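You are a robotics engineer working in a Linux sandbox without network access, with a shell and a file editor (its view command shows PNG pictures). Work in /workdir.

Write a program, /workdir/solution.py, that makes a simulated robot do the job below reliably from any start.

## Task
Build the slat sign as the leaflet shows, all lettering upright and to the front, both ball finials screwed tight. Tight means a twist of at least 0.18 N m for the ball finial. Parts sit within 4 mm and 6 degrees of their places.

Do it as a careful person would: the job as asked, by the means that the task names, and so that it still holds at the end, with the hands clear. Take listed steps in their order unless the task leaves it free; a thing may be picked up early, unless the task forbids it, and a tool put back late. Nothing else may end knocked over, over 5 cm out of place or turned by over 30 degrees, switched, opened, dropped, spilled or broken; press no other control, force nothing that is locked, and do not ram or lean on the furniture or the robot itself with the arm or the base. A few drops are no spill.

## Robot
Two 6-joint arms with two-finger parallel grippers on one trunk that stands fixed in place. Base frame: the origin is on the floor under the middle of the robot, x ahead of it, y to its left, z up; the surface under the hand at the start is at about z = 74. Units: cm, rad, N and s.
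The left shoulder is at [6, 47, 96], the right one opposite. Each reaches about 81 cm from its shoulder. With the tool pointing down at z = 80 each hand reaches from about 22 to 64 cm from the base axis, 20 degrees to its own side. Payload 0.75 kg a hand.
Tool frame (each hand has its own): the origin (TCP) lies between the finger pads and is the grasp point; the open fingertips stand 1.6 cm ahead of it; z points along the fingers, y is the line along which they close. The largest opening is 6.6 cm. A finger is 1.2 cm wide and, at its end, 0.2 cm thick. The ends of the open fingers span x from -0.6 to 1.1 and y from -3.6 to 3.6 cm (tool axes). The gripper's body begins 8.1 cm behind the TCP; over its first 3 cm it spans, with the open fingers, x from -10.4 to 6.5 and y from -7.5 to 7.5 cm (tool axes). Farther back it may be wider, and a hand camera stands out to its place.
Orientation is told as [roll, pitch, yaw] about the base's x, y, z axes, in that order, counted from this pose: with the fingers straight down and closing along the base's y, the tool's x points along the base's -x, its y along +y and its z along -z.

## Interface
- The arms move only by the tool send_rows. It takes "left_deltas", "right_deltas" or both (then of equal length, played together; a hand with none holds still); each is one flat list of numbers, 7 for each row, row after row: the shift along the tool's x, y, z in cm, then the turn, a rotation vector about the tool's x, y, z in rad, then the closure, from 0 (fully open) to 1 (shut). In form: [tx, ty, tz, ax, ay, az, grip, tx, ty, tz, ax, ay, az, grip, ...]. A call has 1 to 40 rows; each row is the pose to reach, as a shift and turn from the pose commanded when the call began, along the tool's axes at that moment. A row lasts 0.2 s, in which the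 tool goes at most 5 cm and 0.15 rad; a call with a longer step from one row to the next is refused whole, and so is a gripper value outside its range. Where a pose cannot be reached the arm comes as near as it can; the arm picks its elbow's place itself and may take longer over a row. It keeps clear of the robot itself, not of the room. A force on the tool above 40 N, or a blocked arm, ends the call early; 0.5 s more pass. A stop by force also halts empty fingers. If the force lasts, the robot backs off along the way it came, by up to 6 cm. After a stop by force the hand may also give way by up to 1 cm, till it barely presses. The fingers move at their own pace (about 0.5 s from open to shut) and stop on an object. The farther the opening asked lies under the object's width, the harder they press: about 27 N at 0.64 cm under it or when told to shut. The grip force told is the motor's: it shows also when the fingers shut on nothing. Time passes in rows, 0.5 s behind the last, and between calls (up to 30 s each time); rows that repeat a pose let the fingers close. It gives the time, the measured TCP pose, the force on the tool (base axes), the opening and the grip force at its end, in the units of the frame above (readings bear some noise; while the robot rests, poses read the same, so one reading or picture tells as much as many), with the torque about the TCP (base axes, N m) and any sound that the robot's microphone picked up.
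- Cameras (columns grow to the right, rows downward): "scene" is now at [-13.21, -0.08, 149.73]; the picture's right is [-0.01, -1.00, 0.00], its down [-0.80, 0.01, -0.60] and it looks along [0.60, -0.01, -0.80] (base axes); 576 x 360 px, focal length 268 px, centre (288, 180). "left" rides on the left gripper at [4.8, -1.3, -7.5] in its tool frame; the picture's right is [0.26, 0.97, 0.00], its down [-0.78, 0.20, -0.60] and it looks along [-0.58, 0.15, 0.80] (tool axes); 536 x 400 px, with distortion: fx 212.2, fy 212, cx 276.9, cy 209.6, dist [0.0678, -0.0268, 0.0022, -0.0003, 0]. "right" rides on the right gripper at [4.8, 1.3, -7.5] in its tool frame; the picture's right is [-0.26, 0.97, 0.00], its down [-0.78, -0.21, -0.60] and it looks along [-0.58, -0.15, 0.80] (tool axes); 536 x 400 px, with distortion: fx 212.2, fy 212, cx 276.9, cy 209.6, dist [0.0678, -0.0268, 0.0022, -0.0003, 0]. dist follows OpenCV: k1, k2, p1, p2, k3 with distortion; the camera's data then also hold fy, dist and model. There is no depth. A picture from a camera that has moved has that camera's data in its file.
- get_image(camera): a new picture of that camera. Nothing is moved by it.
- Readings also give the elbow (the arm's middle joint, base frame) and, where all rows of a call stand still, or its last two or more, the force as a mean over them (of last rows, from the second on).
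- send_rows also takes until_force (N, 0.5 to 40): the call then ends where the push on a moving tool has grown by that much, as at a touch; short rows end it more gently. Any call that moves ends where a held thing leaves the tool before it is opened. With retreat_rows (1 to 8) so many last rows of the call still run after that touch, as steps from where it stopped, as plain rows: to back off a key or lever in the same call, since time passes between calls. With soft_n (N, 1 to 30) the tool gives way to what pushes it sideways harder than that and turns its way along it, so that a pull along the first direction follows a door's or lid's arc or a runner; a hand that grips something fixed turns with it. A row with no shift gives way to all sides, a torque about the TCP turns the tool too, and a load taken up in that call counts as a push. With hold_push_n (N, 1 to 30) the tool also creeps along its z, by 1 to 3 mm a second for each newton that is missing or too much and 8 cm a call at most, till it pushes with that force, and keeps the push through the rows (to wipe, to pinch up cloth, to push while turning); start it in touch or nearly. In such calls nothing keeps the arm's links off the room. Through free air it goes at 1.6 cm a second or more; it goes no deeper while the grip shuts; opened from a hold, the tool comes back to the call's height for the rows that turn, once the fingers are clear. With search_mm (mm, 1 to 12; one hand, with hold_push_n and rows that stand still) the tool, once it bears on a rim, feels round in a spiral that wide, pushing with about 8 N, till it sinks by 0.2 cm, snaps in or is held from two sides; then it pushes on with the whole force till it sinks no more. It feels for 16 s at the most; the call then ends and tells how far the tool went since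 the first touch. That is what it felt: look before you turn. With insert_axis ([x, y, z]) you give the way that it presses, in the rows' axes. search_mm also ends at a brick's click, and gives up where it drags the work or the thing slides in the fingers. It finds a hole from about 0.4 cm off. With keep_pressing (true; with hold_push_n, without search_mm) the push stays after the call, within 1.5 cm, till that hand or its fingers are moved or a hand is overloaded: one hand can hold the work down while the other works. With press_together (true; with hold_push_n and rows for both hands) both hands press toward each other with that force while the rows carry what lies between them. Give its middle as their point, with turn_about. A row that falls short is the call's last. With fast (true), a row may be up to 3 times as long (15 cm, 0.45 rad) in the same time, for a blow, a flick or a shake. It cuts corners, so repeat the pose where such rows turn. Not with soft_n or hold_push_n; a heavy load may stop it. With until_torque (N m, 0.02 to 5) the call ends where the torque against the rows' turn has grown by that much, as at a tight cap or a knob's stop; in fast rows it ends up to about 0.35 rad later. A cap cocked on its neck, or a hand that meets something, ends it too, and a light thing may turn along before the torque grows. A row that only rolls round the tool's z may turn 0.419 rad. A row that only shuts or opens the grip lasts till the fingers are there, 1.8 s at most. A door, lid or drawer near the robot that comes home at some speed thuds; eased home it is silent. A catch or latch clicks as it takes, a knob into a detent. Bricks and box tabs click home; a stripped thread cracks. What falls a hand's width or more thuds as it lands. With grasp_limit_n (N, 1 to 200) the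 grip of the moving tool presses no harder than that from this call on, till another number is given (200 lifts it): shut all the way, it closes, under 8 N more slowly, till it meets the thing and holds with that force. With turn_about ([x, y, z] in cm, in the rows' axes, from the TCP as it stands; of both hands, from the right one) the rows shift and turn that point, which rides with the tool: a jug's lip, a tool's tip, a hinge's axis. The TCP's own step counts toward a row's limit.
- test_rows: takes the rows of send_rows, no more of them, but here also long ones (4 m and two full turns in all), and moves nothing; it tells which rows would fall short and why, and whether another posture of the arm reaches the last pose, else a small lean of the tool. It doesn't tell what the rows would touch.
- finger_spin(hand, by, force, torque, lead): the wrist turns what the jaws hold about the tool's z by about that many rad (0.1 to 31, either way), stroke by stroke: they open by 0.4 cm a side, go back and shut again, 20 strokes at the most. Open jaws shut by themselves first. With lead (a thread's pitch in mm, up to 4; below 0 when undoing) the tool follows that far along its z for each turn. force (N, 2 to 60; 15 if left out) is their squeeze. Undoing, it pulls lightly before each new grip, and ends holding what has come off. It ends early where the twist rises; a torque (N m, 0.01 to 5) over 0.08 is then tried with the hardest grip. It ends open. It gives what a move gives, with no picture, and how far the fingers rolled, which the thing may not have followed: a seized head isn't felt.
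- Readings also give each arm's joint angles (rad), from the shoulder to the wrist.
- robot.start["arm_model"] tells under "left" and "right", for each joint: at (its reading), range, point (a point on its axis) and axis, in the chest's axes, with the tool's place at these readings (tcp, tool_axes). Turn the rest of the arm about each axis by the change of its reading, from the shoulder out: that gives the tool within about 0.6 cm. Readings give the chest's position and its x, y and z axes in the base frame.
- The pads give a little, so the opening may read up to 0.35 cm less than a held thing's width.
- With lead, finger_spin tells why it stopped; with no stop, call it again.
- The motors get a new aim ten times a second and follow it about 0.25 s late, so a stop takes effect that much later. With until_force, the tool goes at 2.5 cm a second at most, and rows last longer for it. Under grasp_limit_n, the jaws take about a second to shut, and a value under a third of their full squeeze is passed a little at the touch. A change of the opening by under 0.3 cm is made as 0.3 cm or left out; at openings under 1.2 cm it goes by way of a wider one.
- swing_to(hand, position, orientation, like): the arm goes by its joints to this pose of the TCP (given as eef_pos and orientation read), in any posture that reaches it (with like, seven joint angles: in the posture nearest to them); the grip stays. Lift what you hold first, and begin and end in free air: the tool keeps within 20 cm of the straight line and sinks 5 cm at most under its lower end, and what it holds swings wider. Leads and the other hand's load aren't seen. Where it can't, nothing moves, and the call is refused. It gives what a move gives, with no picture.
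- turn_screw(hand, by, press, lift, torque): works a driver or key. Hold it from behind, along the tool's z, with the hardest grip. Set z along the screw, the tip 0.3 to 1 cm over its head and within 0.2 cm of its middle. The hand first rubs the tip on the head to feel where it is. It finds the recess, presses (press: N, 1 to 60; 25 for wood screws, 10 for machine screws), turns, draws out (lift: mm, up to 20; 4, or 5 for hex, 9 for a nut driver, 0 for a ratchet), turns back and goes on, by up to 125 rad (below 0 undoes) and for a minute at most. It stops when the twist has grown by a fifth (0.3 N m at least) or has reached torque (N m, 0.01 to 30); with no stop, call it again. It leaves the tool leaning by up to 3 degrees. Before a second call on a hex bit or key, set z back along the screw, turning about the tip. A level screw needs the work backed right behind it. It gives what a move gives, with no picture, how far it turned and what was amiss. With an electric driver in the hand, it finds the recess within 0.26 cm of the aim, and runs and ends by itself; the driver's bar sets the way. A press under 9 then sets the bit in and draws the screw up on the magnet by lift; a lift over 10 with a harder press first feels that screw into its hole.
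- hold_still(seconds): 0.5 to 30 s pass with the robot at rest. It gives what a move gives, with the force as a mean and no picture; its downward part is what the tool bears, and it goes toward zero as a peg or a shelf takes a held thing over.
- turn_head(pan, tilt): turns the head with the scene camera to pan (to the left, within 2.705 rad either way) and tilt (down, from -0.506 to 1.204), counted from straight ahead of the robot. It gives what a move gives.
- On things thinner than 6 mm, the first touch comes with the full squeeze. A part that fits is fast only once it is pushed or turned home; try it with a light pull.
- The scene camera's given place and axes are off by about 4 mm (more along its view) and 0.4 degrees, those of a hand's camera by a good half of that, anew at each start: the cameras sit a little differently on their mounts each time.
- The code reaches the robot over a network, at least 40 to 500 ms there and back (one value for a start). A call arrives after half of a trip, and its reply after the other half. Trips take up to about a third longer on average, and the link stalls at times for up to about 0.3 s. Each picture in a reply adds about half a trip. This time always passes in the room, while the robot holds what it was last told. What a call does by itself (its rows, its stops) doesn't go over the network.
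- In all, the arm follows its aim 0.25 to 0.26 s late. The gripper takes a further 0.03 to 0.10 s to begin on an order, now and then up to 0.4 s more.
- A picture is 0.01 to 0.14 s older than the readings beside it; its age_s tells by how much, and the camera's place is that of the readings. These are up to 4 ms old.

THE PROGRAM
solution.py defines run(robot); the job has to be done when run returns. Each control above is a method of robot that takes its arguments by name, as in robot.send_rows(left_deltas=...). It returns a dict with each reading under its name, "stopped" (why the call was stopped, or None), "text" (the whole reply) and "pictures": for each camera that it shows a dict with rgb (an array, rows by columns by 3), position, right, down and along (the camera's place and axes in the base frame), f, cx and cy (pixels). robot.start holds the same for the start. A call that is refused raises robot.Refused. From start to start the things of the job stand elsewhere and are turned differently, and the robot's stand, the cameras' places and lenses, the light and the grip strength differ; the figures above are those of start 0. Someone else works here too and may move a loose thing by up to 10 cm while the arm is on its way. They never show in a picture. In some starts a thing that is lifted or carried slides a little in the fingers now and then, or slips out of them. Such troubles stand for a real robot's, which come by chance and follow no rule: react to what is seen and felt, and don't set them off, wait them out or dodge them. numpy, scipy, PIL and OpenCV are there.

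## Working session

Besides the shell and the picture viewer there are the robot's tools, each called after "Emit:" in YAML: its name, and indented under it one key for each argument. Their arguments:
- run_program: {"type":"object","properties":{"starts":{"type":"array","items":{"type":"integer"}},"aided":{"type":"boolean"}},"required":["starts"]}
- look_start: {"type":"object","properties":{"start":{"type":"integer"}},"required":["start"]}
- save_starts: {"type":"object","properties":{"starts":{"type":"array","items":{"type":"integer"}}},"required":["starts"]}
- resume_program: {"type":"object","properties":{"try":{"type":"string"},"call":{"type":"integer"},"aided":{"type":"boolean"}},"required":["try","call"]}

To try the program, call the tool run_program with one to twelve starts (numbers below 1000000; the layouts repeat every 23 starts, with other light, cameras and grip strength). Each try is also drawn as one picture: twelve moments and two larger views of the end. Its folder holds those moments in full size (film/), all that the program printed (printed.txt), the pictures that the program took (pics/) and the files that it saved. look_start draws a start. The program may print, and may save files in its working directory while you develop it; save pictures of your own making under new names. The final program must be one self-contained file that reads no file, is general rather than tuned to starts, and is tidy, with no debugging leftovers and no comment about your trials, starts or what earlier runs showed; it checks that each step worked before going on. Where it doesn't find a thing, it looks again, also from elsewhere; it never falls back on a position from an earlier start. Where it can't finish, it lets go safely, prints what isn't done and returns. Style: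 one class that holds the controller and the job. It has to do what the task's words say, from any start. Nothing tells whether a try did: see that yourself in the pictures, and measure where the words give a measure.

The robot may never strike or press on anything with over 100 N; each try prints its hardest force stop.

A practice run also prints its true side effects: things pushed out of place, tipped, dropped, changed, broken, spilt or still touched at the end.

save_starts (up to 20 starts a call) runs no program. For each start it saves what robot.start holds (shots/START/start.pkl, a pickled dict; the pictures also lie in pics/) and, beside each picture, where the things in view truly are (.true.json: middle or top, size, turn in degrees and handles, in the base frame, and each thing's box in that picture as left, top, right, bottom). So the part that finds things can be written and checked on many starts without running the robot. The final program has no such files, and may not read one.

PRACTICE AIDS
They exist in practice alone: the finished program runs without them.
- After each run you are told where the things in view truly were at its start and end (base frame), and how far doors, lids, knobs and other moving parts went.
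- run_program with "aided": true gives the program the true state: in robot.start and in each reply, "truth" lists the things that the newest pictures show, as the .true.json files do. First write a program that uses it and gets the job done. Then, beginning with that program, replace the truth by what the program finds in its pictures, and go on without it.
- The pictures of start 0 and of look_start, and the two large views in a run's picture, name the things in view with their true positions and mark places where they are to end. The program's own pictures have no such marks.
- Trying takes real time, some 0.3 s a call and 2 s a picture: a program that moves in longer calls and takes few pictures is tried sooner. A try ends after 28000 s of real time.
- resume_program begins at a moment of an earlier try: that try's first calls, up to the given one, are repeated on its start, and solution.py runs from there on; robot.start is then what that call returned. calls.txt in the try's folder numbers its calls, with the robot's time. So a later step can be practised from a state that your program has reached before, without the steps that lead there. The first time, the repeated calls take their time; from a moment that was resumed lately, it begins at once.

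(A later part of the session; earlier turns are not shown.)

```bash
cd /workdir; cat src/45_look.py src/50_move.py
```

```text
    # -------------------------------------------------------------------------------- looking

    def read(self, reply):
        """Takes over the readings of a reply."""
        self.reply = reply
        for arm in self.arms:
            axes = Rotation.from_euler("xyz", reply[arm.name + "_orientation"]).as_matrix() @ DOWN
            tool = pose(reply[arm.name + "_eef_pos"], axes)
            if arm.lens is None:
                picture = reply["pictures"][arm.name]
                arm.lens = arm.mount.rest = inv(tool) @ camera_pose(picture)
                arm.view, arm.shoulder = view_of(picture, arm.camera), arm.base.rest
            arm.width = reply[arm.name + "_grip_width"]
            arm.fingers[0].rest, arm.fingers[1].rest = shift(y=np.array([0.5, -0.5]) * arm.width)
            before, arm.q = arm.q, joints_for(arm.side, inv(arm.shoulder) @ tool)
            keep = np.exp(-length(arm.q - before) / 0.7)
            arm.hand.rest = untwist(keep * twist(arm.hand.rest))
            self.loosen(arm.hand, WOBBLE * np.sqrt(1 - keep ** 2), keep)
        self.refresh()

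    def picture(self, arm=None):
        """A new view from a hand's camera, or else from the head's, once the arms are at rest."""
        name = arm.name if arm else "scene"
        self.read(self.robot.hold_still(seconds=0.5))
        picture = self.robot.get_image(camera=name)["pictures"][name]
        if arm:
            self.put(arm.camera, np.eye(4), [0.01] * 3 + [0.0006] * 3, arm.mount)
        else:
            self.head.rest = camera_pose(picture)
        self.refresh()
        return view_of(picture, arm.camera if arm else self.scene)

    def blockers(self, *but):
        return self.things(but=[self.table, self.surroundings, *but])

    def tint(self, view):
        """Gives a view its colours, taken against the bare table's."""
        if view.tints is None:
            points = np.stack(grid(np.arange(20, 70, 1.5), np.arange(-50, 34, 1.5), TABLE), 1)
            pixels, shown = project(view, points)
            shown[shown] = ~hidden(view.camera.world[:3, 3], points[shown], self.blockers())
            pixels = pixels[shown] if shown.sum() > 20 else pixels
            logs = np.log((view.image + 8) / (np.median(sample(view.image, pixels), 0) + 8))
            view.tints = np.float32(logs @ np.array([[1 / 3, 1, 0], [1 / 3, -1, -1], [1 / 3, 0, 1]]))

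    def tints_at(self, view, frame, points):
        """The tints at those of these points of a frame that show; None if few do."""
        self.tint(view)
        points = apply(frame.world, points)
        pixels, shown = project(view, points)
        shown &= ~hidden(view.camera.world[:3, 3], points, self.blockers(frame))
        return sample(view.tints, pixels[shown]) if shown.sum() >= max(2, len(points) / 4) else None

    def motions(self, view, nodes):
        """The errors that bear on a view of these nodes, and how each node moves with them."""
        motions = np.array([self.motion(node) for node in nodes]) - self.motion(view.camera)
        used = np.flatnonzero((np.abs(motions).max((0, 1)) > 1e-9) & (self.cov.diagonal() > 0))
        return used, motions[:, :, used]

    def guesses(self, view, nodes):
        """A few sets of errors that lay the nodes' edges near those in the picture."""
        marks = marks_of(view, nodes, self.blockers())
        if marks.weights.sum() < 3:
            return []
        used, motions = self.motions(view, nodes)
        pixels, rows = trace(view, marks)
        pick = np.searchsorted(np.cumsum(marks.weights), np.linspace(0.002, 0.998, 300)
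                               * marks.weights.sum())
        variances, axes = np.linalg.eigh(self.cov[np.ix_(used, used)])
        scales = np.sqrt(variances.clip(1e-14))
        moves = rows[pick] @ motions[marks.owner[pick]] @ (axes * scales)
        ways = np.linalg.eigh(np.tensordot(moves, moves, ((0, 1), (0, 1))))[1][:, :-7:-1]
        mixes = best_mixes(view, pixels[pick], marks.normals[pick], moves @ ways)
        return [self.cov[:, used] @ (axes / scales) @ ways @ mix for mix in mixes]

    def fit(self, view, nodes, errors, radii=(4, 3, 2.5, 2, 1.5)):
        """Refines errors till the nodes' edges lie on the picture's. Nothing is taken over yet."""
        self.refresh(errors)
        marks = marks_of(view, nodes, self.blockers())
        if not len(marks.owner):
            return None
        shown = marks.totals
        used, motions = self.motions(view, nodes)
        cov, motions = self.cov[np.ix_(used, used)], motions[marks.owner]
        for radius in radii:
            pixels, rows = trace(view, marks)
            rows = np.einsum("nk,nka,nam->nm", marks.normals, rows, motions, optimize=True)
            miss, strength = edges_near(view, pixels, marks, radius)
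            goal = miss + rows @ errors[used]
            for _ in range(4):
                trust = marks.trust * strength / (1 + (miss / (0.45 * radius)) ** 2) ** 2
                gain = rows.T @ (rows * trust[:, None])
                pull = np.linalg.solve(np.eye(len(used)) + gain @ cov, rows.T @ (goal * trust))
                miss = goal - rows @ (cov @ pull)
            errors = self.cov[:, used] @ pull
            self.refresh(errors)
        agreed = np.bincount(marks.owner, marks.weights * strength * np.exp(-(miss / 0.9) ** 2),
                             len(nodes))
        surprise = pull @ cov @ pull
        return SimpleNamespace(errors=errors, used=used, gain=gain, pull=pull, surprise=surprise,
                               shown=shown, shares=agreed / (shown + 2),
                               merit=(agreed.sum() - 0.15 * surprise) / (shown.sum() + 5))

    def best_fit(self, view, nodes):
        fits = [self.fit(view, nodes, errors) for errors in self.guesses(view, nodes)]
        self.refresh()
        return max(filter(None, fits), key=lambda fit: fit.merit, default=None)

    def in_hand(self, part):
        """Tells whether a held part, where it is taken to be, lies between the pads."""
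        return gaps(apply(part.parent.parent.world, np.outer([0, 0.5, 1], TIP)), [part]).min() < 0.3

    def suspect(self, view, nodes, fit, frames, part=None):
        """Tries whether these (frame, sigma) are far off. If that fits clearly better, they are loosened.

        A part in a hand is sought by itself, and if it fits poorly, also turned between the pads.
        """
        cov, self.cov = self.cov, np.zeros_like(self.cov)
        for frame, sigma in frames:
            self.loosen(frame, sigma)
        extra, starts, fits = self.cov, [0 * fit.errors], [fit]
        if part:
            pivots = [0, -0.25, 0.25, -0.5, 0.5] if fit.shares[index(part, nodes)] < 0.55 else [0]
            starts = fit.errors + np.outer(pivots, np.eye(len(cov))[part.parent.slot[4]])
        for start in starts:
            self.refresh(start)
            self.cov = extra if part else cov + extra
            guesses = self.guesses(view, [part] if part else nodes)
            self.cov = cov + extra
            for errors in guesses:
                other = self.fit(view, nodes, start + errors)
                if other and (not part or self.in_hand(part)):
                    fits.append(other)
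        bold, self.cov = max(fits, key=lambda fit: fit.merit), cov
        if bold.merit > fit.merit + 0.01 and (bold.shares > np.maximum(fit.shares + 0.07, 0.55)).any():
            print('   suspect', [f.name for f, _ in frames], fit.shown.astype(int), fit.shares, bold.shares, [(bold.errors - fit.errors)[f.slot] for f, _ in frames]) #D
            self.cov[bold.used, bold.used] += (1.5 * extra.diagonal()[bold.used] * bold.pull) ** 2
            fit = self.fit(view, nodes, bold.errors, (2, 1.5)) or fit
        self.refresh()
        return fit

    def wary_fit(self, view, nodes):
        """The best fit, also if a part has slid in a hand, a thing was nudged or an arm has strayed."""
        fit = self.best_fit(view, nodes)
        for arm in self.arms:
            if fit and among(arm.held, nodes) and fit.shares[index(arm.held, nodes)] < 0.85:
                fit = self.suspect(view, nodes, fit, [(arm.grasp, SLIDE)], arm.held)
        if fit and (fit.shares[fit.shown > 20] < 0.75).any():
            roots = [node for node in self.parts + self.racks if node.parent is None
                     and any(among(node, lineage(other)) for other in nodes)]
            fit = self.suspect(view, nodes, fit, [(arm.hand, 3 * WOBBLE) for arm in self.arms]
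                               + [(root, NUDGE) for root in roots])
        return fit

    def observe(self, view, nodes, search=True, least=0.42):
        """Corrects all frames by what a view shows of these nodes; returns those that it confirms."""
        nodes = [node for node in nodes if among(node, self.things())]
        if not nodes:
            return []
        fit = self.wary_fit(view, nodes) if search else self.fit(view, nodes, np.zeros(len(self.cov)))
        self.shares = fit and (round(float(fit.surprise)), fit.shares, fit.shown.astype(int)) #D
        if fit and fit.surprise < 60:
            nodes = [n for n, shown, share in zip(nodes, fit.shown, fit.shares)
                     if shown > 3.5 and share > least]
            fit = nodes and self.fit(view, nodes, fit.errors, (2, 1.5))
            if fit:
                across = self.cov[:, fit.used]
                self.cov = self.cov - across @ np.linalg.solve(
                    np.eye(len(fit.used)) + fit.gain @ across[fit.used], fit.gain @ across.T)
                self.cov = (self.cov + self.cov.T) / 2
                self.refresh(fit.errors, commit=True)
                return nodes
        self.refresh()
        return []

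    def candidates(self, view, thing, reach, fallen):
        """Yields (match, pose, whether it lies on something) where a thing's colours show in a view."""
        self.tint(view)
        members = [thing] + self.children(thing)
        middle = apply(thing.world, thing.shape.middle)[:2]
        area = (middle, (reach, reach)) if reach else ((52, -6), (32, 42))
        others = self.things(but=[self.table, self.surroundings, *members, *self.left.body, *self.right.body])
        twins = [other for other in others if other.name == thing.name]
        for stance in thing.stances if fallen else thing.stances[:1]:
            probes = [(apply(inv(thing.world) @ member.world, point).round(2),
                       (colour,) if colour else member.colour, weight) for member in members
                      for point, colour, weight in probes_of(member, stance if member is thing else np.eye(4))]
            span = 180 if fallen and not among(thing, self.slats) else 90
            yaws = np.arange(-span, span, 3) * DEG + yaw_of(thing.world)
            yaws = yaws[:1] if among(thing, self.finials) and stance[2, 2] > 0.99 else yaws
            kept = 0
            for match, x, y, yaw in likely_places(view, probes, *area, yaws, 8):
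                place = upright(x, y, TABLE, yaw) @ stance
                points, radii = apply(place, thing.shape.balls[:, :3]), thing.shape.balls[:, 3]
                raised = (gaps(points, others) < radii / 2).any()
                taken = (gaps(points, twins) < 1).mean() > 0.7 if fallen else raised
                foreign = not reach and gaps(place[:3, 3], [self.surroundings]) < 0
                if match > (0.35 if fallen else 0.2) and kept < 3 and not taken and not foreign:
                    kept += 1
                    yield match, shift(z=0.7 * raised) @ place, raised

    def find(self, view, thing, reach=None, fallen=False):
        """Searches a view for a thing on the table: all over, or this far round its last place."""
        outlined = [member for member in [thing] + self.children(thing) if len(member.shape.edges)]
        before, cov, options = vars(thing).copy(), self.cov, []
        for match, place, raised in list(self.candidates(view, thing, reach, fallen)):
            self.cov = np.zeros_like(cov)
            self.lay(thing, place, 0.9, raised)
            fit = self.best_fit(view, outlined)
            if fit:
                self.refresh(fit.errors)
                options.append((match + fit.merit - 0.1 * raised, thing.world, raised))
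                if fallen: print('   option', match, fit.merit, raised, twist(thing.world)) #D
        self.cov = cov.copy()
        if options:
            _, place, raised = max(options, key=lambda option: option[0])
            self.lay(thing, place, 4, raised)
            if self.observe(view, outlined, search=False):
                return True
        vars(thing).update(before)
        self.cov = cov
        self.refresh()
        return False

    def lay(self, thing, place, sigma, raised=False):
        """Takes a thing to rest near this place: on the table, or on whatever lies there."""
        if not raised:
            stance = thing.stances[(thing.stances[:, 2, :3] @ place[2, :3]).argmax()]
            floor = place @ inv(stance)
            place = upright(*floor[:2, 3], TABLE, yaw_of(floor)) @ stance
        self.put(thing, place, [0, 0, 0, 0.001, 0.0005, 0])
        spin = 0 if among(thing, self.finials) and place[2, 2] > 0.99 else sigma / 12
        self.unsettle(thing, [sigma, sigma, 0.01 + 0.6 * raised, 0.1 * raised, 0.1 * raised, spin])
        thing.known = True
        self.refresh()

    def read_label(self, view):
        """Turns the foot's frame so that the label is at its front, if a long side shows well."""
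        foot = self.foot
        sight = unit(apply(inv(foot.world), view.camera.world[:3, 3]) - 1.8 * Z)
        middle, ends = (
            self.tints_at(view, foot, np.stack(grid(xs, 4.3 * np.sign(sight[1]), [1.4, 2.2]), 1))
            for xs in (np.linspace(-6, 6, 13), [-10, -9, 9, 10]))
        if not self.label_seen and abs(sight[1]) > 0.3 and middle is not None and ends is not None:
            brighter = np.median(middle[:, 0]) - np.median(ends[:, 0])
            self.label_seen = not 0.15 < brighter < 0.35
            if self.label_seen and (brighter > 0.25) == (sight[1] > 0):
                self.hang(foot, None, foot.world @ turn(Z, np.pi))

    def name_colours(self, view, parts, colours):
        """Tells coloured parts apart, and lists them in the order of these colours."""
        tints = [self.tints_at(view, part, [point for point, _, weight in part.probes if weight > 0])
                 for part in parts]
        if any(tint is None for tint in tints):
            return False
        matches = np.array([[likeness(tint, colour).mean() for tint in tints] for colour in colours])
        rows, order = linear_sum_assignment(matches, maximize=True)
        if np.sort(matches[rows, order])[1] < 0.4:
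            return False
        parts[:] = [parts[i] for i in order]
        for part, colour in zip(parts, colours):
            part.colour, part.name = (colour,), f"{colour} {part.name}"
        return True

    def look(self, arm, nodes):
        """Takes a picture with a hand's camera; returns those of these nodes that it confirms."""
        return self.observe(self.picture(arm), nodes)

    # --------------------------------------------------------------------------------- moving

    def posture(self, arm, tools):
        """The joint readings at which the hand truly is at these poses."""
        return joints_for(arm.side, inv(arm.base.world) @ tools @ inv(arm.hand.rest)) - arm.offsets

    def clearance(self, arm, q, ignore=(), width=None):
        """How much room the arm and its load have in each of these postures."""
        frames = arm.base.world @ chain(arm.side, np.reshape(q, (-1, 6)) + arm.offsets)
        spare = np.array([0, 0, 0, 1])
        half = (arm.width if width is None else width) / 2
        balls = [finger.shape.balls + (0, side * half, 0, 0)
                 for finger, side in zip(arm.fingers, (1, -1))]
        balls.append(arm.hand.shape.balls + 0.3 * spare)
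        if arm.held and not among(arm.held, ignore):
            load = arm.held.shape.balls
            balls.append(np.c_[apply(inv(arm.hand.world) @ arm.held.world, load[:, :3]), load[:, 3]])
        balls, forearm = np.concatenate(balls), arm.links[1].shape.balls + spare
        points = np.concatenate([apply(frames[:, 6], balls[:, :3]),
                                 apply(frames[:, 2], forearm[:, :3])], 1)
        room = np.minimum(gaps(points, self.things([*arm.body, *arm.other.body, arm.held, *ignore])),
                          gaps(points, [n for n in arm.other.body if not among(n, ignore)]) - 1.5)
        return (room - np.r_[balls[:, 3], forearm[:, 3]]).min(1)

    def choose(self, arm, paths, costs, need=0.1, enough=1.0, count=1, stretch=0.0, **options):
        """The cheapest of these joint paths that are in reach and have room, as {index: cost}."""
        reach = leeway(paths).min(1) + stretch
        costs = costs + 600 * np.maximum(0.2 - reach, 0) ** 2
        order = np.flatnonzero((reach > 0) & (np.abs(np.diff(paths, axis=1)) < 0.6).all((1, 2)))
        order, totals = order[np.argsort(costs[order])], {}
        for batch in np.array_split(order, len(order) // 60 + 1):
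            if not len(batch) or (np.array([*totals.values()]) <= costs[batch[0]]).sum() >= count:
                break
            room = self.clearance(arm, paths[batch], **options).reshape(len(batch), -1).min(1)
            totals.update({i: costs[i] + 10 * max(1 - r / enough, 0)
                           for i, r in zip(batch, room) if r > need})
        return {i: totals[i] for i in sorted(totals, key=totals.get)[:count]}

    def route(self, arm, goal):
        """Joint postures that lead to a goal through free air, or None."""
        ends = np.array([arm.q, goal])
        tools = (arm.base.world @ chain(arm.side, ends + arm.offsets))[:, 6]
        ups, backs = grid([0, 5, 12, 22], [0, 5, 12])
        lifts = self.posture(arm, shift(z=ups[1:]) @ tools[:, None] @ shift(z=-backs[1:]))
        strays = (ends[0] + self.random.random((120, 1)) * (ends[1] - ends[0])
                  + self.random.normal(size=(120, 6)) * (0.3, 0.3, 0.3, 0.4, 0.4, 0.5)
                  - (0, 0.25, 0.1, 0, 0, 0))
        stops = np.concatenate([lifts.reshape(-1, 6), strays])
        stops = stops[leeway(stops) > 0]
        stops = np.concatenate([ends, stops[self.clearance(arm, stops) > 1.5]])
        spans = length((stops[:, None] - stops) * LEVERS)
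        tight = self.clearance(arm, ends)

        def free(a, b):
            way = np.linspace(stops[a], stops[b], int(spans[a, b] / 1.2) + 2)
            need = (tight + 0.12 * length((way[:, None] - ends) * LEVERS)).min(1).clip(max=2) - 0.15
            return all((self.clearance(arm, way[k]) > need[k]).all()
                       for k in (slice(len(way) // 2 % 5, None, 5), slice(None)))

        queue, done = [(0.0, 0.0, [0])], set()
        for _ in range(1500):
            while queue and queue[0][2][-1] in done:
                heapq.heappop(queue)
            if not queue:
                break
            _, cost, way = heapq.heappop(queue)
            if len(way) == 1 or free(*way[-2:]):
                if way[-1] == 1:
                    return stops[way]
                done.add(way[-1])
                for stop in set(range(len(stops))) - done:
                    total = cost + spans[way[-1], stop] + 3
                    heapq.heappush(queue, (total + 1.3 * spans[stop, 1], total, way + [stop]))
        return None

    def send(self, arm, aims, **options):
        """Commands these poses, seen from the shoulder; tells whether nothing stopped the arm."""
        require(leeway(joints_for(arm.side, aims)).min() > -0.07, "a move is out of reach")
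        rows = [arm.aim]
        for aim in aims:
            step = length(twist(inv(rows[-1]) @ aim).reshape(2, 3)) / (4.5, 0.14)
            rows += list(between(rows[-1], aim, np.linspace(0, 1, int(step.max()) + 2)[1:]))
        for batch in np.array_split(rows[1:], len(rows) // 40 + 1):
            deltas = np.c_[twist(inv(arm.aim) @ batch), np.full(len(batch), arm.closure)]
            self.read(self.robot.send_rows(**{arm.name + "_deltas": deltas.ravel().tolist()}, **options))
            arm.aim = chain(arm.side, arm.q)[6] if self.reply["stopped"] else batch[-1]
            if arm.held and arm.width < arm.hold.width / 2:
                self.lose(arm)
            if self.reply["stopped"]:
                return False
        return True

    def lose(self, arm):
        """Breaks off when a part has slipped out. Near its former place, it may have dropped back."""
        part, arm.held = arm.held, None
        parent, rest = part.home
        if parent and length((parent.world @ rest - part.world)[:2, 3]) < 2:
            self.put(part, rest, [0.3, 0.1, 0.1, 0.1, 0.02, 0.02], parent)
        else:
            self.put(part, part.world, 0)
            part.known = False
        raise RuntimeError(f"the {part.name} slipped out")

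    def aims(self, arm, q, heading=None, force=0 * Z, point=TIP):
        """The poses to command for these joint angles, with sag and friction made good.

        The joints are to move with this heading, and a point in the tool's frame is to bear a force.
        """
        frames = arm.base.world @ chain(arm.side, q + arm.offsets)
        moment = np.cross(apply(frames[..., 6, :, :], [point])[..., 0, :], force)
        wrench = np.concatenate([force + 0 * moment, moment], -1)
        lead = GIVE * np.einsum("...ja,...a->...j", joint_screws(arm.side, frames), wrench) / 100
        heading = np.clip(lead / 0.003, -1, 1) if heading is None else heading
        lead += arm.drag[:, 0] + heading * arm.drag[:, 1] - sag(arm.side, q)
        return chain(arm.side, q + lead)[..., 6, :, :]

    def follow(self, arm, way, pace=2.6, force=0 * Z):
        """Moves through these postures, `pace` cm a row, with the fingertips bearing this force."""
        start = arm.q
        way = np.concatenate([[start], np.reshape(way, (-1, 6))])
        marks = np.r_[0, np.cumsum(length(np.diff(way, axis=0) * LEVERS) + 1e-9)]
        shares = np.linspace(0, 1, int(1.25 * marks[-1] / pace) + 2)
        shares = np.interp(np.r_[shares, 1], [0, 0.12, 0.85, 1], [0, 0.06, 0.94, 1])
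        path = np.stack([np.interp(shares * marks[-1], marks, joint) for joint in way.T], 1)
        steps = np.diff(path, axis=0)
        steps[-1] = steps[-2]
        heading = np.clip(steps * len(steps) / 0.003, -1, 1)
        done = self.send(arm, self.aims(arm, path[1:], heading, force))
        if done and not force.any():
            self.learn_drag(arm, start, heading[-1], arm.aim)
        return done

    def slide(self, arm, step, point=None, pace=0.5, free=True):
        """Shifts a point that rides with the hand; returns by how much it fell short.

        The aim is not turned, which keeps the wrist steady. A joint stays put till its aim leaves
        a band of friction, so the aims are sought at which such joints take the point there.
        """
        point = arm.hand.world[:3, 3] if point is None else point
        start, local = arm.q, apply(inv(arm.joints.world), point)
        count = int(length(step) / pace) + 1
        steps = np.outer(np.r_[1:count + 1, count] / count, step)
        aims = pose(arm.aim[:3, 3] + steps, arm.aim[:3, :3])
        lag = sag(arm.side, joints_for(arm.side, aims)) - arm.drag[:, 0]
        for _ in range(50):
            rests = joints_for(arm.side, aims) + lag
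            q = np.clip(start, rests - arm.drag[:, 1], rests + arm.drag[:, 1])
            tools = arm.base.world @ chain(arm.side, q + arm.offsets)[:, 6]
            aims[:, :3, 3] += 0.7 * np.clip(point + steps - apply(tools, [local])[:, 0], -0.3, 0.3)
        ending = [aims[-1], aims[-1], self.eased(arm, aims[-1], q[-1])]
        if self.send(arm, np.array([*aims, *ending]) if free else aims) and free:
            self.learn_drag(arm, start, np.sign(arm.q - start), aims[-1])
        return point + step - apply(arm.joints.world, local)

    def eased(self, arm, aim, q):
        """Shifts an aim so that joints at these angles lie deep in their bands, and do not creep on."""
        *shifted, now = joints_for(arm.side, pose(0.1 * np.eye(4, 3)) @ aim)
        lags, weights = now + sag(arm.side, q) - arm.drag[:, 0] - q, arm.drag[:, 1] ** -0.5
        return pose(0.1 * np.linalg.lstsq(((now - shifted) * weights).T, lags * weights, None)[0]) @ aim

    def learn_drag(self, arm, start, heading, aim):
        """Updates each joint's steady lag and its band of friction after a move through free air."""
        change = min(1.0, length(arm.q - start) / 0.6)
        arm.drag_cov += np.diag([1.5e-3, 1e-3]) ** 2 * (change + 0.1)
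        lags = joints_for(arm.side, aim) + sag(arm.side, arm.q) - arm.q
        for j, (steady, band) in enumerate(arm.drag):
            slid = abs(arm.q[j] - start[j]) > 0.003 and abs(heading[j]) > 0.9
            if slid or abs(lags[j] - steady) > band:
                row = np.array([1, np.sign(heading[j] if slid else lags[j] - steady)])
                gain = arm.drag_cov[j] @ row / (row @ arm.drag_cov[j] @ row + 2e-3 ** 2)
                arm.drag[j] += gain * np.clip(lags[j] - row @ arm.drag[j], -0.008, 0.008)
                arm.drag_cov[j] -= np.outer(gain, row @ arm.drag_cov[j])
        arm.drag[:, 1] = arm.drag[:, 1].clip(0.5 * STICKING, 2 * STICKING)

    def press(self, arm, force, point=None):
        """Draws the aim ahead till a point on the hand bears this force; returns how it moved."""
        point = apply(arm.hand.world, TIP) if point is None else point
        local = apply(inv(arm.joints.world), point)
        aim = self.aims(arm, arm.q, None, force, local)
        self.send(arm, between(arm.aim, aim, [0.3, 0.6, 0.85, 1, 1]))
        return apply(arm.joints.world, local) - point

    def steer(self, arm, tool, pace=1.0):
        """Moves the hand straight to a pose."""
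        way = self.posture(arm, between(arm.hand.world, tool, np.linspace(0, 1, 9)[1:]))
        return self.follow(arm, way, pace)

    def settle(self, arm, node, goal, points, within=0.05, tilt=0.03, tries=8):
        """Brings the hand, or the part in it, to a pose in free air; mostly these points of it count.

        It returns how far they stay off sideways.
        """
        for left in range(tries, -1, -1):
            places = apply(node.world, points)
            misses = apply(goal, points) - places
            step, sideways = misses.mean(0), length(misses[:, :2]).max()
            turned = (length(twist(inv(node.world) @ goal)[3:]) > tilt * (1 + 0.3 * (tries - left))
                      or length((misses - step)[:, :2]).max() > 0.9 * within)
            if not left or (not turned and sideways < within and abs(step[2]) < 3 * within):
                return sideways
            if turned and left > 2:
                self.steer(arm, goal @ inv(node.world) @ arm.hand.world)
            else:
                self.slide(arm, step, places.mean(0))

    def roll(self, arm, angle):
        """Turns the wrist alone, about the tool's z; tells whether nothing stopped it."""
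        angles = np.linspace(0, angle, int(abs(angle) / 0.4) + 2)[1:]
        rows = np.outer(angles, np.eye(7)[5]) + arm.closure * np.eye(7)[6]
        self.read(self.robot.send_rows(**{arm.name + "_deltas": rows.ravel().tolist()}))
        arm.aim = chain(arm.side, arm.q)[6] if self.reply["stopped"] else arm.aim @ turn(Z, angle)
        return not self.reply["stopped"]

    def travel(self, arm, goal):
        """Goes to a posture by a free way; tells whether it got there."""
        way = self.route(arm, goal) if leeway(goal) > -0.04 else None
        return way is not None and self.follow(arm, way[1:])

    def park(self, arm):
        """Draws an arm back to its own side, out of the head's view of the work."""
        goal = self.posture(arm, pose((24, 52 * arm.side, 107), DOWN))
        return length(goal - arm.q) < 0.15 or self.travel(arm, goal)

    def anchor(self, arm, place):
        """Sends an arm to a place by its joints, which also makes its commanded pose known."""
        self.read(self.robot.swing_to(hand=arm.name, position=list(place), orientation=[0, 0, 0]))
        arm.aim = inv(arm.shoulder) @ pose(place, DOWN)

    def grip(self, arm, width):
        """Sets the fingers' opening; 0 shuts them with full force."""
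        arm.closure = 1 - width / OPEN
        rows = [0.0] * 6 + [arm.closure]
        self.read(self.robot.send_rows(**{arm.name + "_deltas": rows * 2}))
```

```bash
cd /workdir; cat src/55_find.py src/57_handle.py src/60_haul.py
```

```text
    # ------------------------------------------------------------------------- finding things

    def free_arms(self):
        return [arm for arm in self.arms if not arm.held]

    def lookouts(self):
        """Yields views of the whole work: the head's, then a few from each free hand."""
        yield self.picture()
        for arm in self.free_arms():
            for x, y, z, heading, lean in LOOKOUTS:
                tool = shift(x, y * arm.side, z) @ leaning(heading * arm.side * DEG, lean * DEG)
                if self.travel(arm, self.posture(arm, tool)):
                    yield self.picture(arm)
            self.park(arm)

    def survey(self):
        """Finds the kit from the head, then learns each arm's errors from what its camera sees."""
        for arm in self.arms:
            self.observe(arm.view, arm.fingers)
        for arm in self.arms:
            self.anchor(arm, (24, 52 * arm.side, 107))
        self.read(self.robot.turn_head(pan=0, tilt=0.85))
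        things = [self.spacer_rack, self.slat_rack, self.foot, self.post_rack, self.star_rack,
                  self.leaflet, self.rail, *self.finials]
        for view in self.lookouts():
            if view.camera is self.scene or self.observe(view, self.parts):
                for thing in things:
                    if not thing.known:
                        self.find(view, thing)
                self.read_labels(view)
        missing = [thing.name for thing in things if not thing.known]
        require(not missing, f"the {', '.join(missing)} could not be found")
        require(len(self.slats[0].colour) == len(self.stars[0].colour) == 1, "the colours are not clear")
        self.surroundings.shape = surroundings_shape(self.slat_rack.world[1, 3] + 11)

    def read_labels(self, view):
        if self.foot.known:
            self.read_label(view)
        for rack, parts, colours in ((self.slat_rack, self.slats, SLATS),
                                     (self.star_rack, self.stars, STARS)):
            if rack.known and len(parts[0].colour) > 1:
                self.name_colours(view, parts, colours)

    def views_round(self, place):
        """Yields views of a place from the nearest free hand, twice, and from the head."""
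        heading, lean, spin, distance = grid(np.arange(0, 360, 30) * DEG, [0, 0.25, 0.5, 0.75],
                                             np.arange(4) * np.pi / 2, [22, 29])
        eyes = pose(place) @ leaning(heading, lean, spin) @ shift(z=-distance) @ turn(Y, 20 * DEG)
        arm = min(self.free_arms(), key=lambda arm: length(arm.base.world[:3, 3] - place))
        self.park(arm.other)
        postures = self.posture(arm, eyes @ pose(-arm.lens[:3, 3]))
        for _ in range(2):
            costs = 8 * lean + 0.1 * distance + 5 * self.random.random(len(lean))
            if any(self.travel(arm, postures[i])
                   for i in self.choose(arm, postures[:, None], costs, 2, 3, count=4)):
                self.grip(arm, OPEN)
                yield self.picture(arm)
        self.park(arm)
        yield self.picture()

    def kin(self, part):
        """The parts that stand on the same thing as this one."""
        return [other for other in self.parts if lineage(other)[-1] is lineage(part)[-1]]

    def shows(self, view, part, least=0.42):
        """Tells whether a view shows a part in its place, by its edges and its colour."""
        if not among(part, self.observe(view, self.kin(part), least=least)):
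            return False
        points = [point - 0.25 * Z for point, _, weight in part.probes if weight > 0]
        tints = self.tints_at(view, part, points) if part.colour else None
        if tints is not None and likeness(tints, part.colour[0]).mean() < 0.7: print('   colour', part.name, likeness(tints, part.colour[0]).mean(), np.median(tints, 0)) #D
        return tints is None or likeness(tints, part.colour[0]).mean() > 0.3

    def spot(self, part):
        """Looks for a part in its place, and round there; tells whether it was found."""
        for view in self.views_round(apply(part.world, part.shape.middle)):
            if part.parent and len(self.kin(part)) > 1 and not self.observe(view, self.kin(part)):
                self.find(view, lineage(part)[-1], 12)
            if self.shows(view, part, 0.6) or self.find(view, part, 12, part is not self.foot):
                return True
        return False

    def seek(self, part):
        """Makes sure where a part is. If it is not near its last place, it is sought all over."""
        finds = (self.find(view, part, None, part is not self.foot) for view in self.lookouts())
        require(self.spot(part) or any(found and self.spot(part) for found in finds),
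                f"the {part.name} is lost")
        print('#', self.robot.n(), 'sought', part.name, twist(part.world), part.parent and part.parent.name) #D

    # ------------------------------------------------------------------------ taking the parts

    def hover(self, arm, tool, distance):
        """Goes to about this far behind a tool pose."""
        inward = unit((arm.base.world - tool)[:3, 3] * (1, 1, 0))
        draw, rise = grid([0, 2, 4, 7], [0, 3, -2])
        tools = pose(np.outer(draw, inward) + np.outer(rise, Z)) @ tool @ shift(z=-distance)
        postures = self.posture(arm, tools)
        return any(self.travel(arm, postures[i]) for i in self.choose(
            arm, postures[:, None], draw + np.abs(rise), 0.3, count=3, ignore=[self.surroundings]))

    def come_near(self, arm, part, tool, opening):
        """Nears a part in two stages, and checks at each that it is still there."""
        self.part = part
        self.park(arm.other)
        self.grip(arm, opening)
        self.unsettle(lineage(part)[-1], 0.5 * NUDGE)
        for distance in (11, 4.5):
            require(self.hover(arm, tool(), distance), f"there is no way to the {part.name}")
            seen = self.shows(self.picture(arm), part)
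            print('#', self.robot.n(), 'near' if seen else 'NOT SEEN', part.name, distance, self.shares) #D
            require(seen, f"the {part.name} is not where it was")

    def placings(self, arm, part, ways, opening, seats, costs, rises, **options):
        """The cheapest of these seats and ways of holding at which a hand can lower a part and let go.

        It returns {cost: (seat, way)}. The costs come as a row for each seat.
        """
        seat, way = grid(np.arange(len(seats)), np.arange(len(ways)))
        tools = seats[seat, None] @ ways[way]
        ups = shift(z=np.outer((rises + np.zeros(len(seats)))[seat], [0.15, 0.4, 0.7, 1]))
        paths = self.posture(arm, np.concatenate([tools, ups @ tools[:, 2:]], 1))
        best = self.choose(arm, paths, costs.ravel(), enough=0.6, width=opening,
                           ignore=[part, self.surroundings, *arm.other.body], **options)
        return {cost + 1e-9 * i: (seat[i], way[i]) for i, cost in best.items()}

    def plan(self, parts, seats, costs, rises):
        """The best (arm, part, hold) to take one of these parts and lower it to one of these seats."""
        options = {}
        for arm, part in itertools.product(self.arms, parts):
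            for holds in part.holds:
                tools, opening = part.world @ holds.taken, holds.opening[0]
                tools = np.concatenate([tools, shift(z=holds.lift[0]) @ tools[:, 2:]], 1)
                takes = self.choose(arm, self.posture(arm, tools), holds.cost, enough=0.3, count=200,
                                    width=opening, ignore=[self.surroundings, *arm.other.body])
                if takes:
                    holds, totals = some(holds, list(takes)), np.add.outer(costs, list(takes.values()))
                    for cost, (_, way) in self.placings(
                            arm, part, holds.held, opening, seats, totals, rises).items():
                        options[cost] = arm, part, some(holds, way)
        require(options, f"no hand can take the {parts[0].name} to its place")
        arm, part, hold = options[min(options)]; self.cost = min(options); print('plan', part.name, arm.name, twist(hold.taken[2] @ pose(TIP)), min(options)) #D
        return options[min(options)]

    def seats_in_reach(self, arm, seats, costs, rises):
        """The best few of these seats for a held part, as it now lies in the hand."""
        part, hold = arm.held, arm.hold
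        ways = hold.held @ inv(hold.held[2]) @ inv(part.world) @ arm.hand.world
        best = self.placings(arm, part, ways[None], hold.opening, seats, costs, rises,
                             need=-0.25, stretch=0.04, count=6)
        return [seat for seat, _ in best.values()]

    def close_on(self, arm, part, hold):
        """Goes the last bit to a part and grips it."""
        _, before, grasp = part.world @ hold.taken
        self.settle(arm, arm.hand, before, [TIP], 0.1)
        for _ in range(2):
            tip = apply(arm.hand.world, TIP)
            if length(self.slide(arm, apply(grasp, TIP) - tip, tip)) < 0.15:
                break
        arm.hold = hold
        self.grip(arm, 0)
        print('take', part.name, arm.name, 'short', apply(grasp, TIP) - apply(arm.hand.world, TIP), 'width', arm.width, self.reply[arm.name + '_grasp_force']) #D
        require(abs(arm.width + 0.15 - hold.width) < 0.4, f"the fingers missed the {part.name}")

    def take(self, arm, part, hold):
        """Grips a part and lifts it till it is seen to be clear of its place."""
        def lowest():
            return apply(part.world, part.shape.points)[:, 2].min()

        self.come_near(arm, part, lambda: part.world @ hold.taken[2], hold.opening)
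        self.close_on(arm, part, hold)
        level, part.home = lowest() + hold.lift, (part.parent, part.rest)
        tips = hold.held[2] @ pose(TIP)
        off = twist(inv(part.world @ tips) @ arm.hand.world @ pose(TIP)) * (1, 0, 1, 0, 1, 0)
        self.put(arm.grasp, pose(TIP), SLIP, arm.hand)
        self.put(part, inv(tips @ untwist(off)), 0, arm.grasp)
        arm.held = part
        for _ in range(3):
            if lowest() < level - 1:
                self.slide(arm, (level - lowest()) * Z, pace=0.8)
                self.look(arm, [part])
                print('#', self.robot.n(), 'held', arm.width, twist(arm.grasp.rest), self.shares) #D

    def let_go(self, arm):
        """Opens the fingers and draws them off what they hold."""
        hold, arm.hold, arm.held = arm.hold, None, None
        self.grip(arm, hold.opening)
        self.slide(arm, arm.hand.world[:3, :3] @ (inv(hold.held[2]) @ hold.held[0])[:3, 3], pace=1)

    def draw_out(self, arm):
        """Raises a held part till it is clear; short of reach, it tilts it. If it cannot, it lets go."""
        part, (tilt, rise) = arm.held, grid([0, 0.15, -0.15, 0.3, -0.3], np.arange(25.0))
        tools = shift(z=rise) @ part.world @ turn(Y, tilt) @ inv(part.world) @ arm.hand.world
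        best = self.choose(arm, self.posture(arm, tools)[:, None], rise + 40 * np.abs(tilt), 0.2,
                           stretch=0.04, ignore=[self.surroundings, *arm.other.body])
        if best:
            self.steer(arm, tools[min(best)])
        else:
            self.put(part, part.world, 0)
            part.known = False
            self.let_go(arm)

    def flaws(self, part, arms, places):
        """How far a part at these places is in the foot's way, or beyond these arms' easy reach."""
        points = apply(places, part.shape.balls[:, :3])
        spans = np.min([length((points.mean(1) - arm.base.world[:3, 3])[:, :2]) for arm in arms], 0)
        return (np.maximum(22 - np.abs(points[..., 1] - SITE[1]).min(1), 0)
                + np.maximum(points[..., 0].max(1) - 46, 0) + np.maximum(spans - 50, 0)), spans

    def berths(self, part, arms, stances, worst=np.inf):
        """The free places on the table for a part in these stances, and their costs."""
        x, y, yaw = grid(np.arange(24, 50, 2.0), np.arange(-44, 42, 2.0), np.arange(12) * np.pi / 6)
        seats = np.concatenate(upright(x, y, TABLE, yaw) @ stances[:, None])
        others = self.things(but=[self.table, part, *self.left.body, *self.right.body])
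        room = gaps(apply(seats, part.shape.balls[:, :3]), others).min(1)
        flaws, spans = self.flaws(part, arms, seats)
        good = (room > 3.2) & (flaws < worst)
        return seats[good], (5 * flaws + 0.2 * spans * (flaws > 0) - room.clip(max=6))[good]

    def set_down(self, arm, seats, costs):
        """Sets a held part down at one of these places."""
        part = arm.held
        grasp = inv(part.world) @ arm.hand.world
        reached = (seats[k] for k in self.seats_in_reach(arm, seats, costs, 3)
                   if self.travel(arm, self.posture(arm, shift(z=4) @ seats[k] @ grasp)))
        seat = next(reached, None)
        require(seat is not None, f"there is no way to set the {part.name} down")
        self.look(arm, [part])
        self.settle(arm, part, shift(z=1) @ seat, [0 * Z], 0.4)
        self.slide(arm, ((seat - part.world)[2, 3] - 0.1) * Z, free=False)
        self.lay(part, part.world, 0.2)
        self.let_go(arm)
        print('set', part.name, xyt(seat), xyt(part.world)) #D
        require(self.shows(self.picture(arm), part), f"the {part.name} did not stay put")

    def set_aside(self, part, arms):
        """Stands a part on the table out of the foot's way, where one of these arms reaches it well.

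        If no hand can take it all the way, it goes in stages.
        """
        self.empty_hands()
        for _ in range(6):
            worst = self.flaws(part, arms, part.world[None])[0] - 2
            seats, costs = self.berths(part, arms, part.stances[:1], worst)
            if not len(seats):
                return
            arm, _, hold = self.plan([part], seats, costs, 3)
            self.take(arm, part, hold)
            self.set_down(arm, seats, costs)

    def empty_hands(self):
        """Puts down what the hands hold, in whatever stance they can, if need be on one end."""
        for arm, pitch in itertools.product(self.arms, (0, 0.4, -0.4, 0.8, -0.8)):
            if arm.held:
                rests = stances(arm.held.shape, turn(Y, pitch) @ arm.held.stances[:3])
                seats, costs = self.berths(arm.held, [arm], np.r_[rests, shift(z=1.2) @ rests])
                costs = costs + 20 * (seats[:, 2, 3] - seats[:, 2, 2])
                if self.seats_in_reach(arm, seats, costs, 3):
                    self.set_down(arm, seats, costs)
        require(len(self.free_arms()) == 2, "there is no place to put a part down")

    def clear_way(self):
        """Sets the rail aside, and each finial on the side of the arm that is to screw it on."""
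        self.finials.sort(key=lambda part: -part.world[1, 3])
        self.persist(self.set_aside, self.rail, self.arms)
        self.persist(self.set_aside, self.finials[1], [self.right])
        self.persist(self.set_aside, self.finials[0], [self.left])

    # ----------------------------------------------------------------------- hauling the foot

    def chart(self):
        """Works out what it costs to haul the foot to a good site, from each place and by each hole."""
        counts = 35, 33, 49
        places = CHART_CORNER + CHART_CELL * np.stack(grid(*map(np.arange, counts)), 1)
        frames = upright(*places.T[:2], TABLE, places[:, 2])
        others = self.things(but=[self.table, self.foot, *self.left.body, *self.right.body])
        floor = np.stack(grid(np.arange(0, 90, 0.5), np.arange(-45, 45, 0.5), TABLE + 1.3), 1)
        free = np.minimum(gaps(floor, others), gaps(floor - Z, others)).reshape(180, 180)
        free -= 0.5 * distance_transform_edt(free < 0)
        rim = np.stack(grid(np.linspace(-11.5, 11.5, 13), np.linspace(-4.25, 4.25, 5), 0), 1)
        rim = rim[(np.abs(rim[:, 0]) > 11) | (np.abs(rim[:, 1]) > 4)]
        room = map_coordinates(free, (2 * apply(frames, rim) + 90 * Y).T[:2], order=1, mode="nearest")
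        crowding = 3 * np.maximum(2 - room.min(0).reshape(counts), 0) ** 2.5
        holes = apply(frames, np.outer([-1, 1], POST_X * X))
        spans = np.min([length((holes - arm.base.world[:3, 3])[..., :2]).T for arm in self.free_arms()], 0)
        tolls = 1 + crowding + 0.3 * np.maximum(spans - 64, 0).reshape(2, *counts) ** 2
        values = [np.minimum(unrest(places).reshape(counts) + crowding, 500)] * 2
        for k in [0, 1] * 45:
            ends, risks = hauled(places[:, None], 2 * k - 1, HAULS[:12])
            onward = (charted(tolls[k] + values[k], ends) + risks).min(1).reshape(counts)
            values[k] = np.minimum(values[k], onward)
            values[1 - k] = np.minimum(values[1 - k], values[k] + tolls[k] + 4)
        return SimpleNamespace(crowding=crowding, tolls=tolls, values=values)

    def next_haul(self, chart, pinned, slack):
        """The hole to draw next and the places that the foot is to pass, or None if it may stay."""
        start = np.r_[self.foot.world[:2, 3], yaw_of(self.foot.world)][None]
        steps = np.stack(grid(HAULS[:-1], HAULS, HAULS))
        least, best = (unrest(start) + charted(chart.crowding, start))[0] - slack, None
        for k, hole in enumerate((-1, 1)):
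            places, costs = [start], (hole != pinned) * (charted(chart.tolls[k], start) + 4)
            for step in steps:
                ends, risks = hauled(places[-1], hole, step)
                costs = costs + (charted(chart.tolls[k], ends) + risks - 0.3) * np.abs(step) / 3
                places.append(ends)
            costs += np.minimum(charted(chart.values[k], ends),
                                unrest(ends) + charted(chart.crowding, ends))
            costs += 0.3 * np.abs(np.diff(steps, axis=0)).sum(0) / 3
            if costs.min() < least:
                x, y, yaw = np.array([at[costs.argmin()] for at in places[1:3]]).T
                least, best = costs.min(), (hole, upright(x, y, TABLE, yaw))
        return best

    def pin(self, arm, foot, hole, spin):
        """The tool's poses with its shut fingertips in a hole of the foot, from corner to corner."""
        tips = (foot @ shift(hole * POST_X, 0, FOOT_HEIGHT - 0.55))[..., :3, 3]
        out = (tips - arm.base.world[:3, 3]) * (1, 1, 0)
        lean = np.arcsin(np.clip((length(out) - 56) / 22, 0, 0.8))
        return (pose(tips, rot(np.cross(unit(out), Z) * lean[..., None]))
                @ leaning(yaw_of(foot) + spin, 0) @ pose(0.15 * X - TIP))

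    def hook(self, hole, way):
        """Sets shut fingertips into a hole of the foot; returns the arm and its spin."""
        foot, spins, options = self.foot, (np.arange(4) + 0.5) * np.pi / 2, {}
        for arm in self.free_arms():
            tools = self.pin(arm, np.array([foot.world, *way]), hole, spins[:, None])
            paths = self.posture(arm, np.concatenate([shift(z=1.2) @ tools[:, :1], tools], 1))
            costs = 8 * paths[:, -1, 1] + np.abs(paths[:, -1, 5])
            for i, cost in self.choose(arm, paths, costs, enough=0.3, width=0, ignore=[
                    foot, *arm.other.body]).items():
                options[cost] = arm, spins[i]
        require(options, "no hand reaches the foot")
        arm, spin = options[min(options)]
        self.come_near(arm, foot, lambda: self.pin(arm, foot.world, hole, spin), OPEN)
        self.grip(arm, 0)
        for x, y in (0, 0), (0.25, 0), (0.1, 0.25), (0.1, -0.25), (-0.25, 0), (0.45, 0):
            goal = self.pin(arm, foot.world, hole, spin) @ shift(x, y)
            self.settle(arm, arm.hand, shift(z=1) @ goal, [TIP], 0.08)
            self.slide(arm, -Z, free=False)
            self.press(arm, -PIN_PRESS * Z)
            if self.look(arm, [foot]) and self.is_hooked(arm, hole):
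                print('hooked', x, y) #D
                return arm, spin
            self.unhook(arm)
        raise RuntimeError("the fingertips did not get into the foot")

    def is_hooked(self, arm, hole):
        tip = apply(inv(self.foot.world) @ arm.hand.world, TIP) - (hole * POST_X, 0, FOOT_HEIGHT)
        return length(tip[:2]) < 0.8 and tip[2] < -0.05

    def unhook(self, arm):
        self.press(arm, 0 * Z)
        self.slide(arm, 3 * Z, pace=1)

    def haul_foot(self):
        """The foot is too wide to grip. It is drawn to the site by its holes, one at a time."""
        foot, chart, hooked, pinned, friction = self.foot, self.chart(), None, 0, 10.0
        for count in range(45):
            hole, way = self.next_haul(chart, pinned if hooked else 0, 2 + 0.3 * count) or (0, None)
            if hooked:
                arm, spin = hooked
                path = hole == pinned and self.posture(arm, self.pin(arm, way, hole, spin))
                if hole != pinned or not self.choose(arm, path[None], 0, -0.3, stretch=0.03, ignore=[foot]):
                    hooked = self.unhook(arm)
            if not hole:
                return
            if not hooked:
                hooked, pinned = self.hook(hole, way), hole
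                continue
            start, goal = apply(np.array([foot.world, way[-1]]), [hole * POST_X * X])[:, 0]
            self.follow(arm, path, 0.7, friction * unit(goal - start) - PIN_PRESS * Z)
            step = (apply(arm.hand.world, TIP) - start) * (1, 1, 0)
            friction = np.clip(friction + 3 * (goal - start - step) @ unit(goal - start), 3, 20)
            place = np.r_[foot.world[:2, 3], yaw_of(foot.world)]
            for _ in range(4):
                place, _ = hauled(place, hole, (step[0] + 1j * step[1]) / 4)
            self.lay(foot, upright(*place[:2], TABLE, place[2]), 0.7)
            print('haul', hole, arm.name, goal - start, step, friction, xyt(foot.world)) #D
            if not (self.look(arm, [foot]) and self.is_hooked(arm, hole)):
                hooked = self.unhook(arm)
                self.seek(foot)
            print('   ', xyt(foot.world), apply(inv(self.foot.world) @ arm.hand.world, TIP), self.reply[arm.name + '_ft_force']) #D
        raise RuntimeError("the foot did not get to the site")
```

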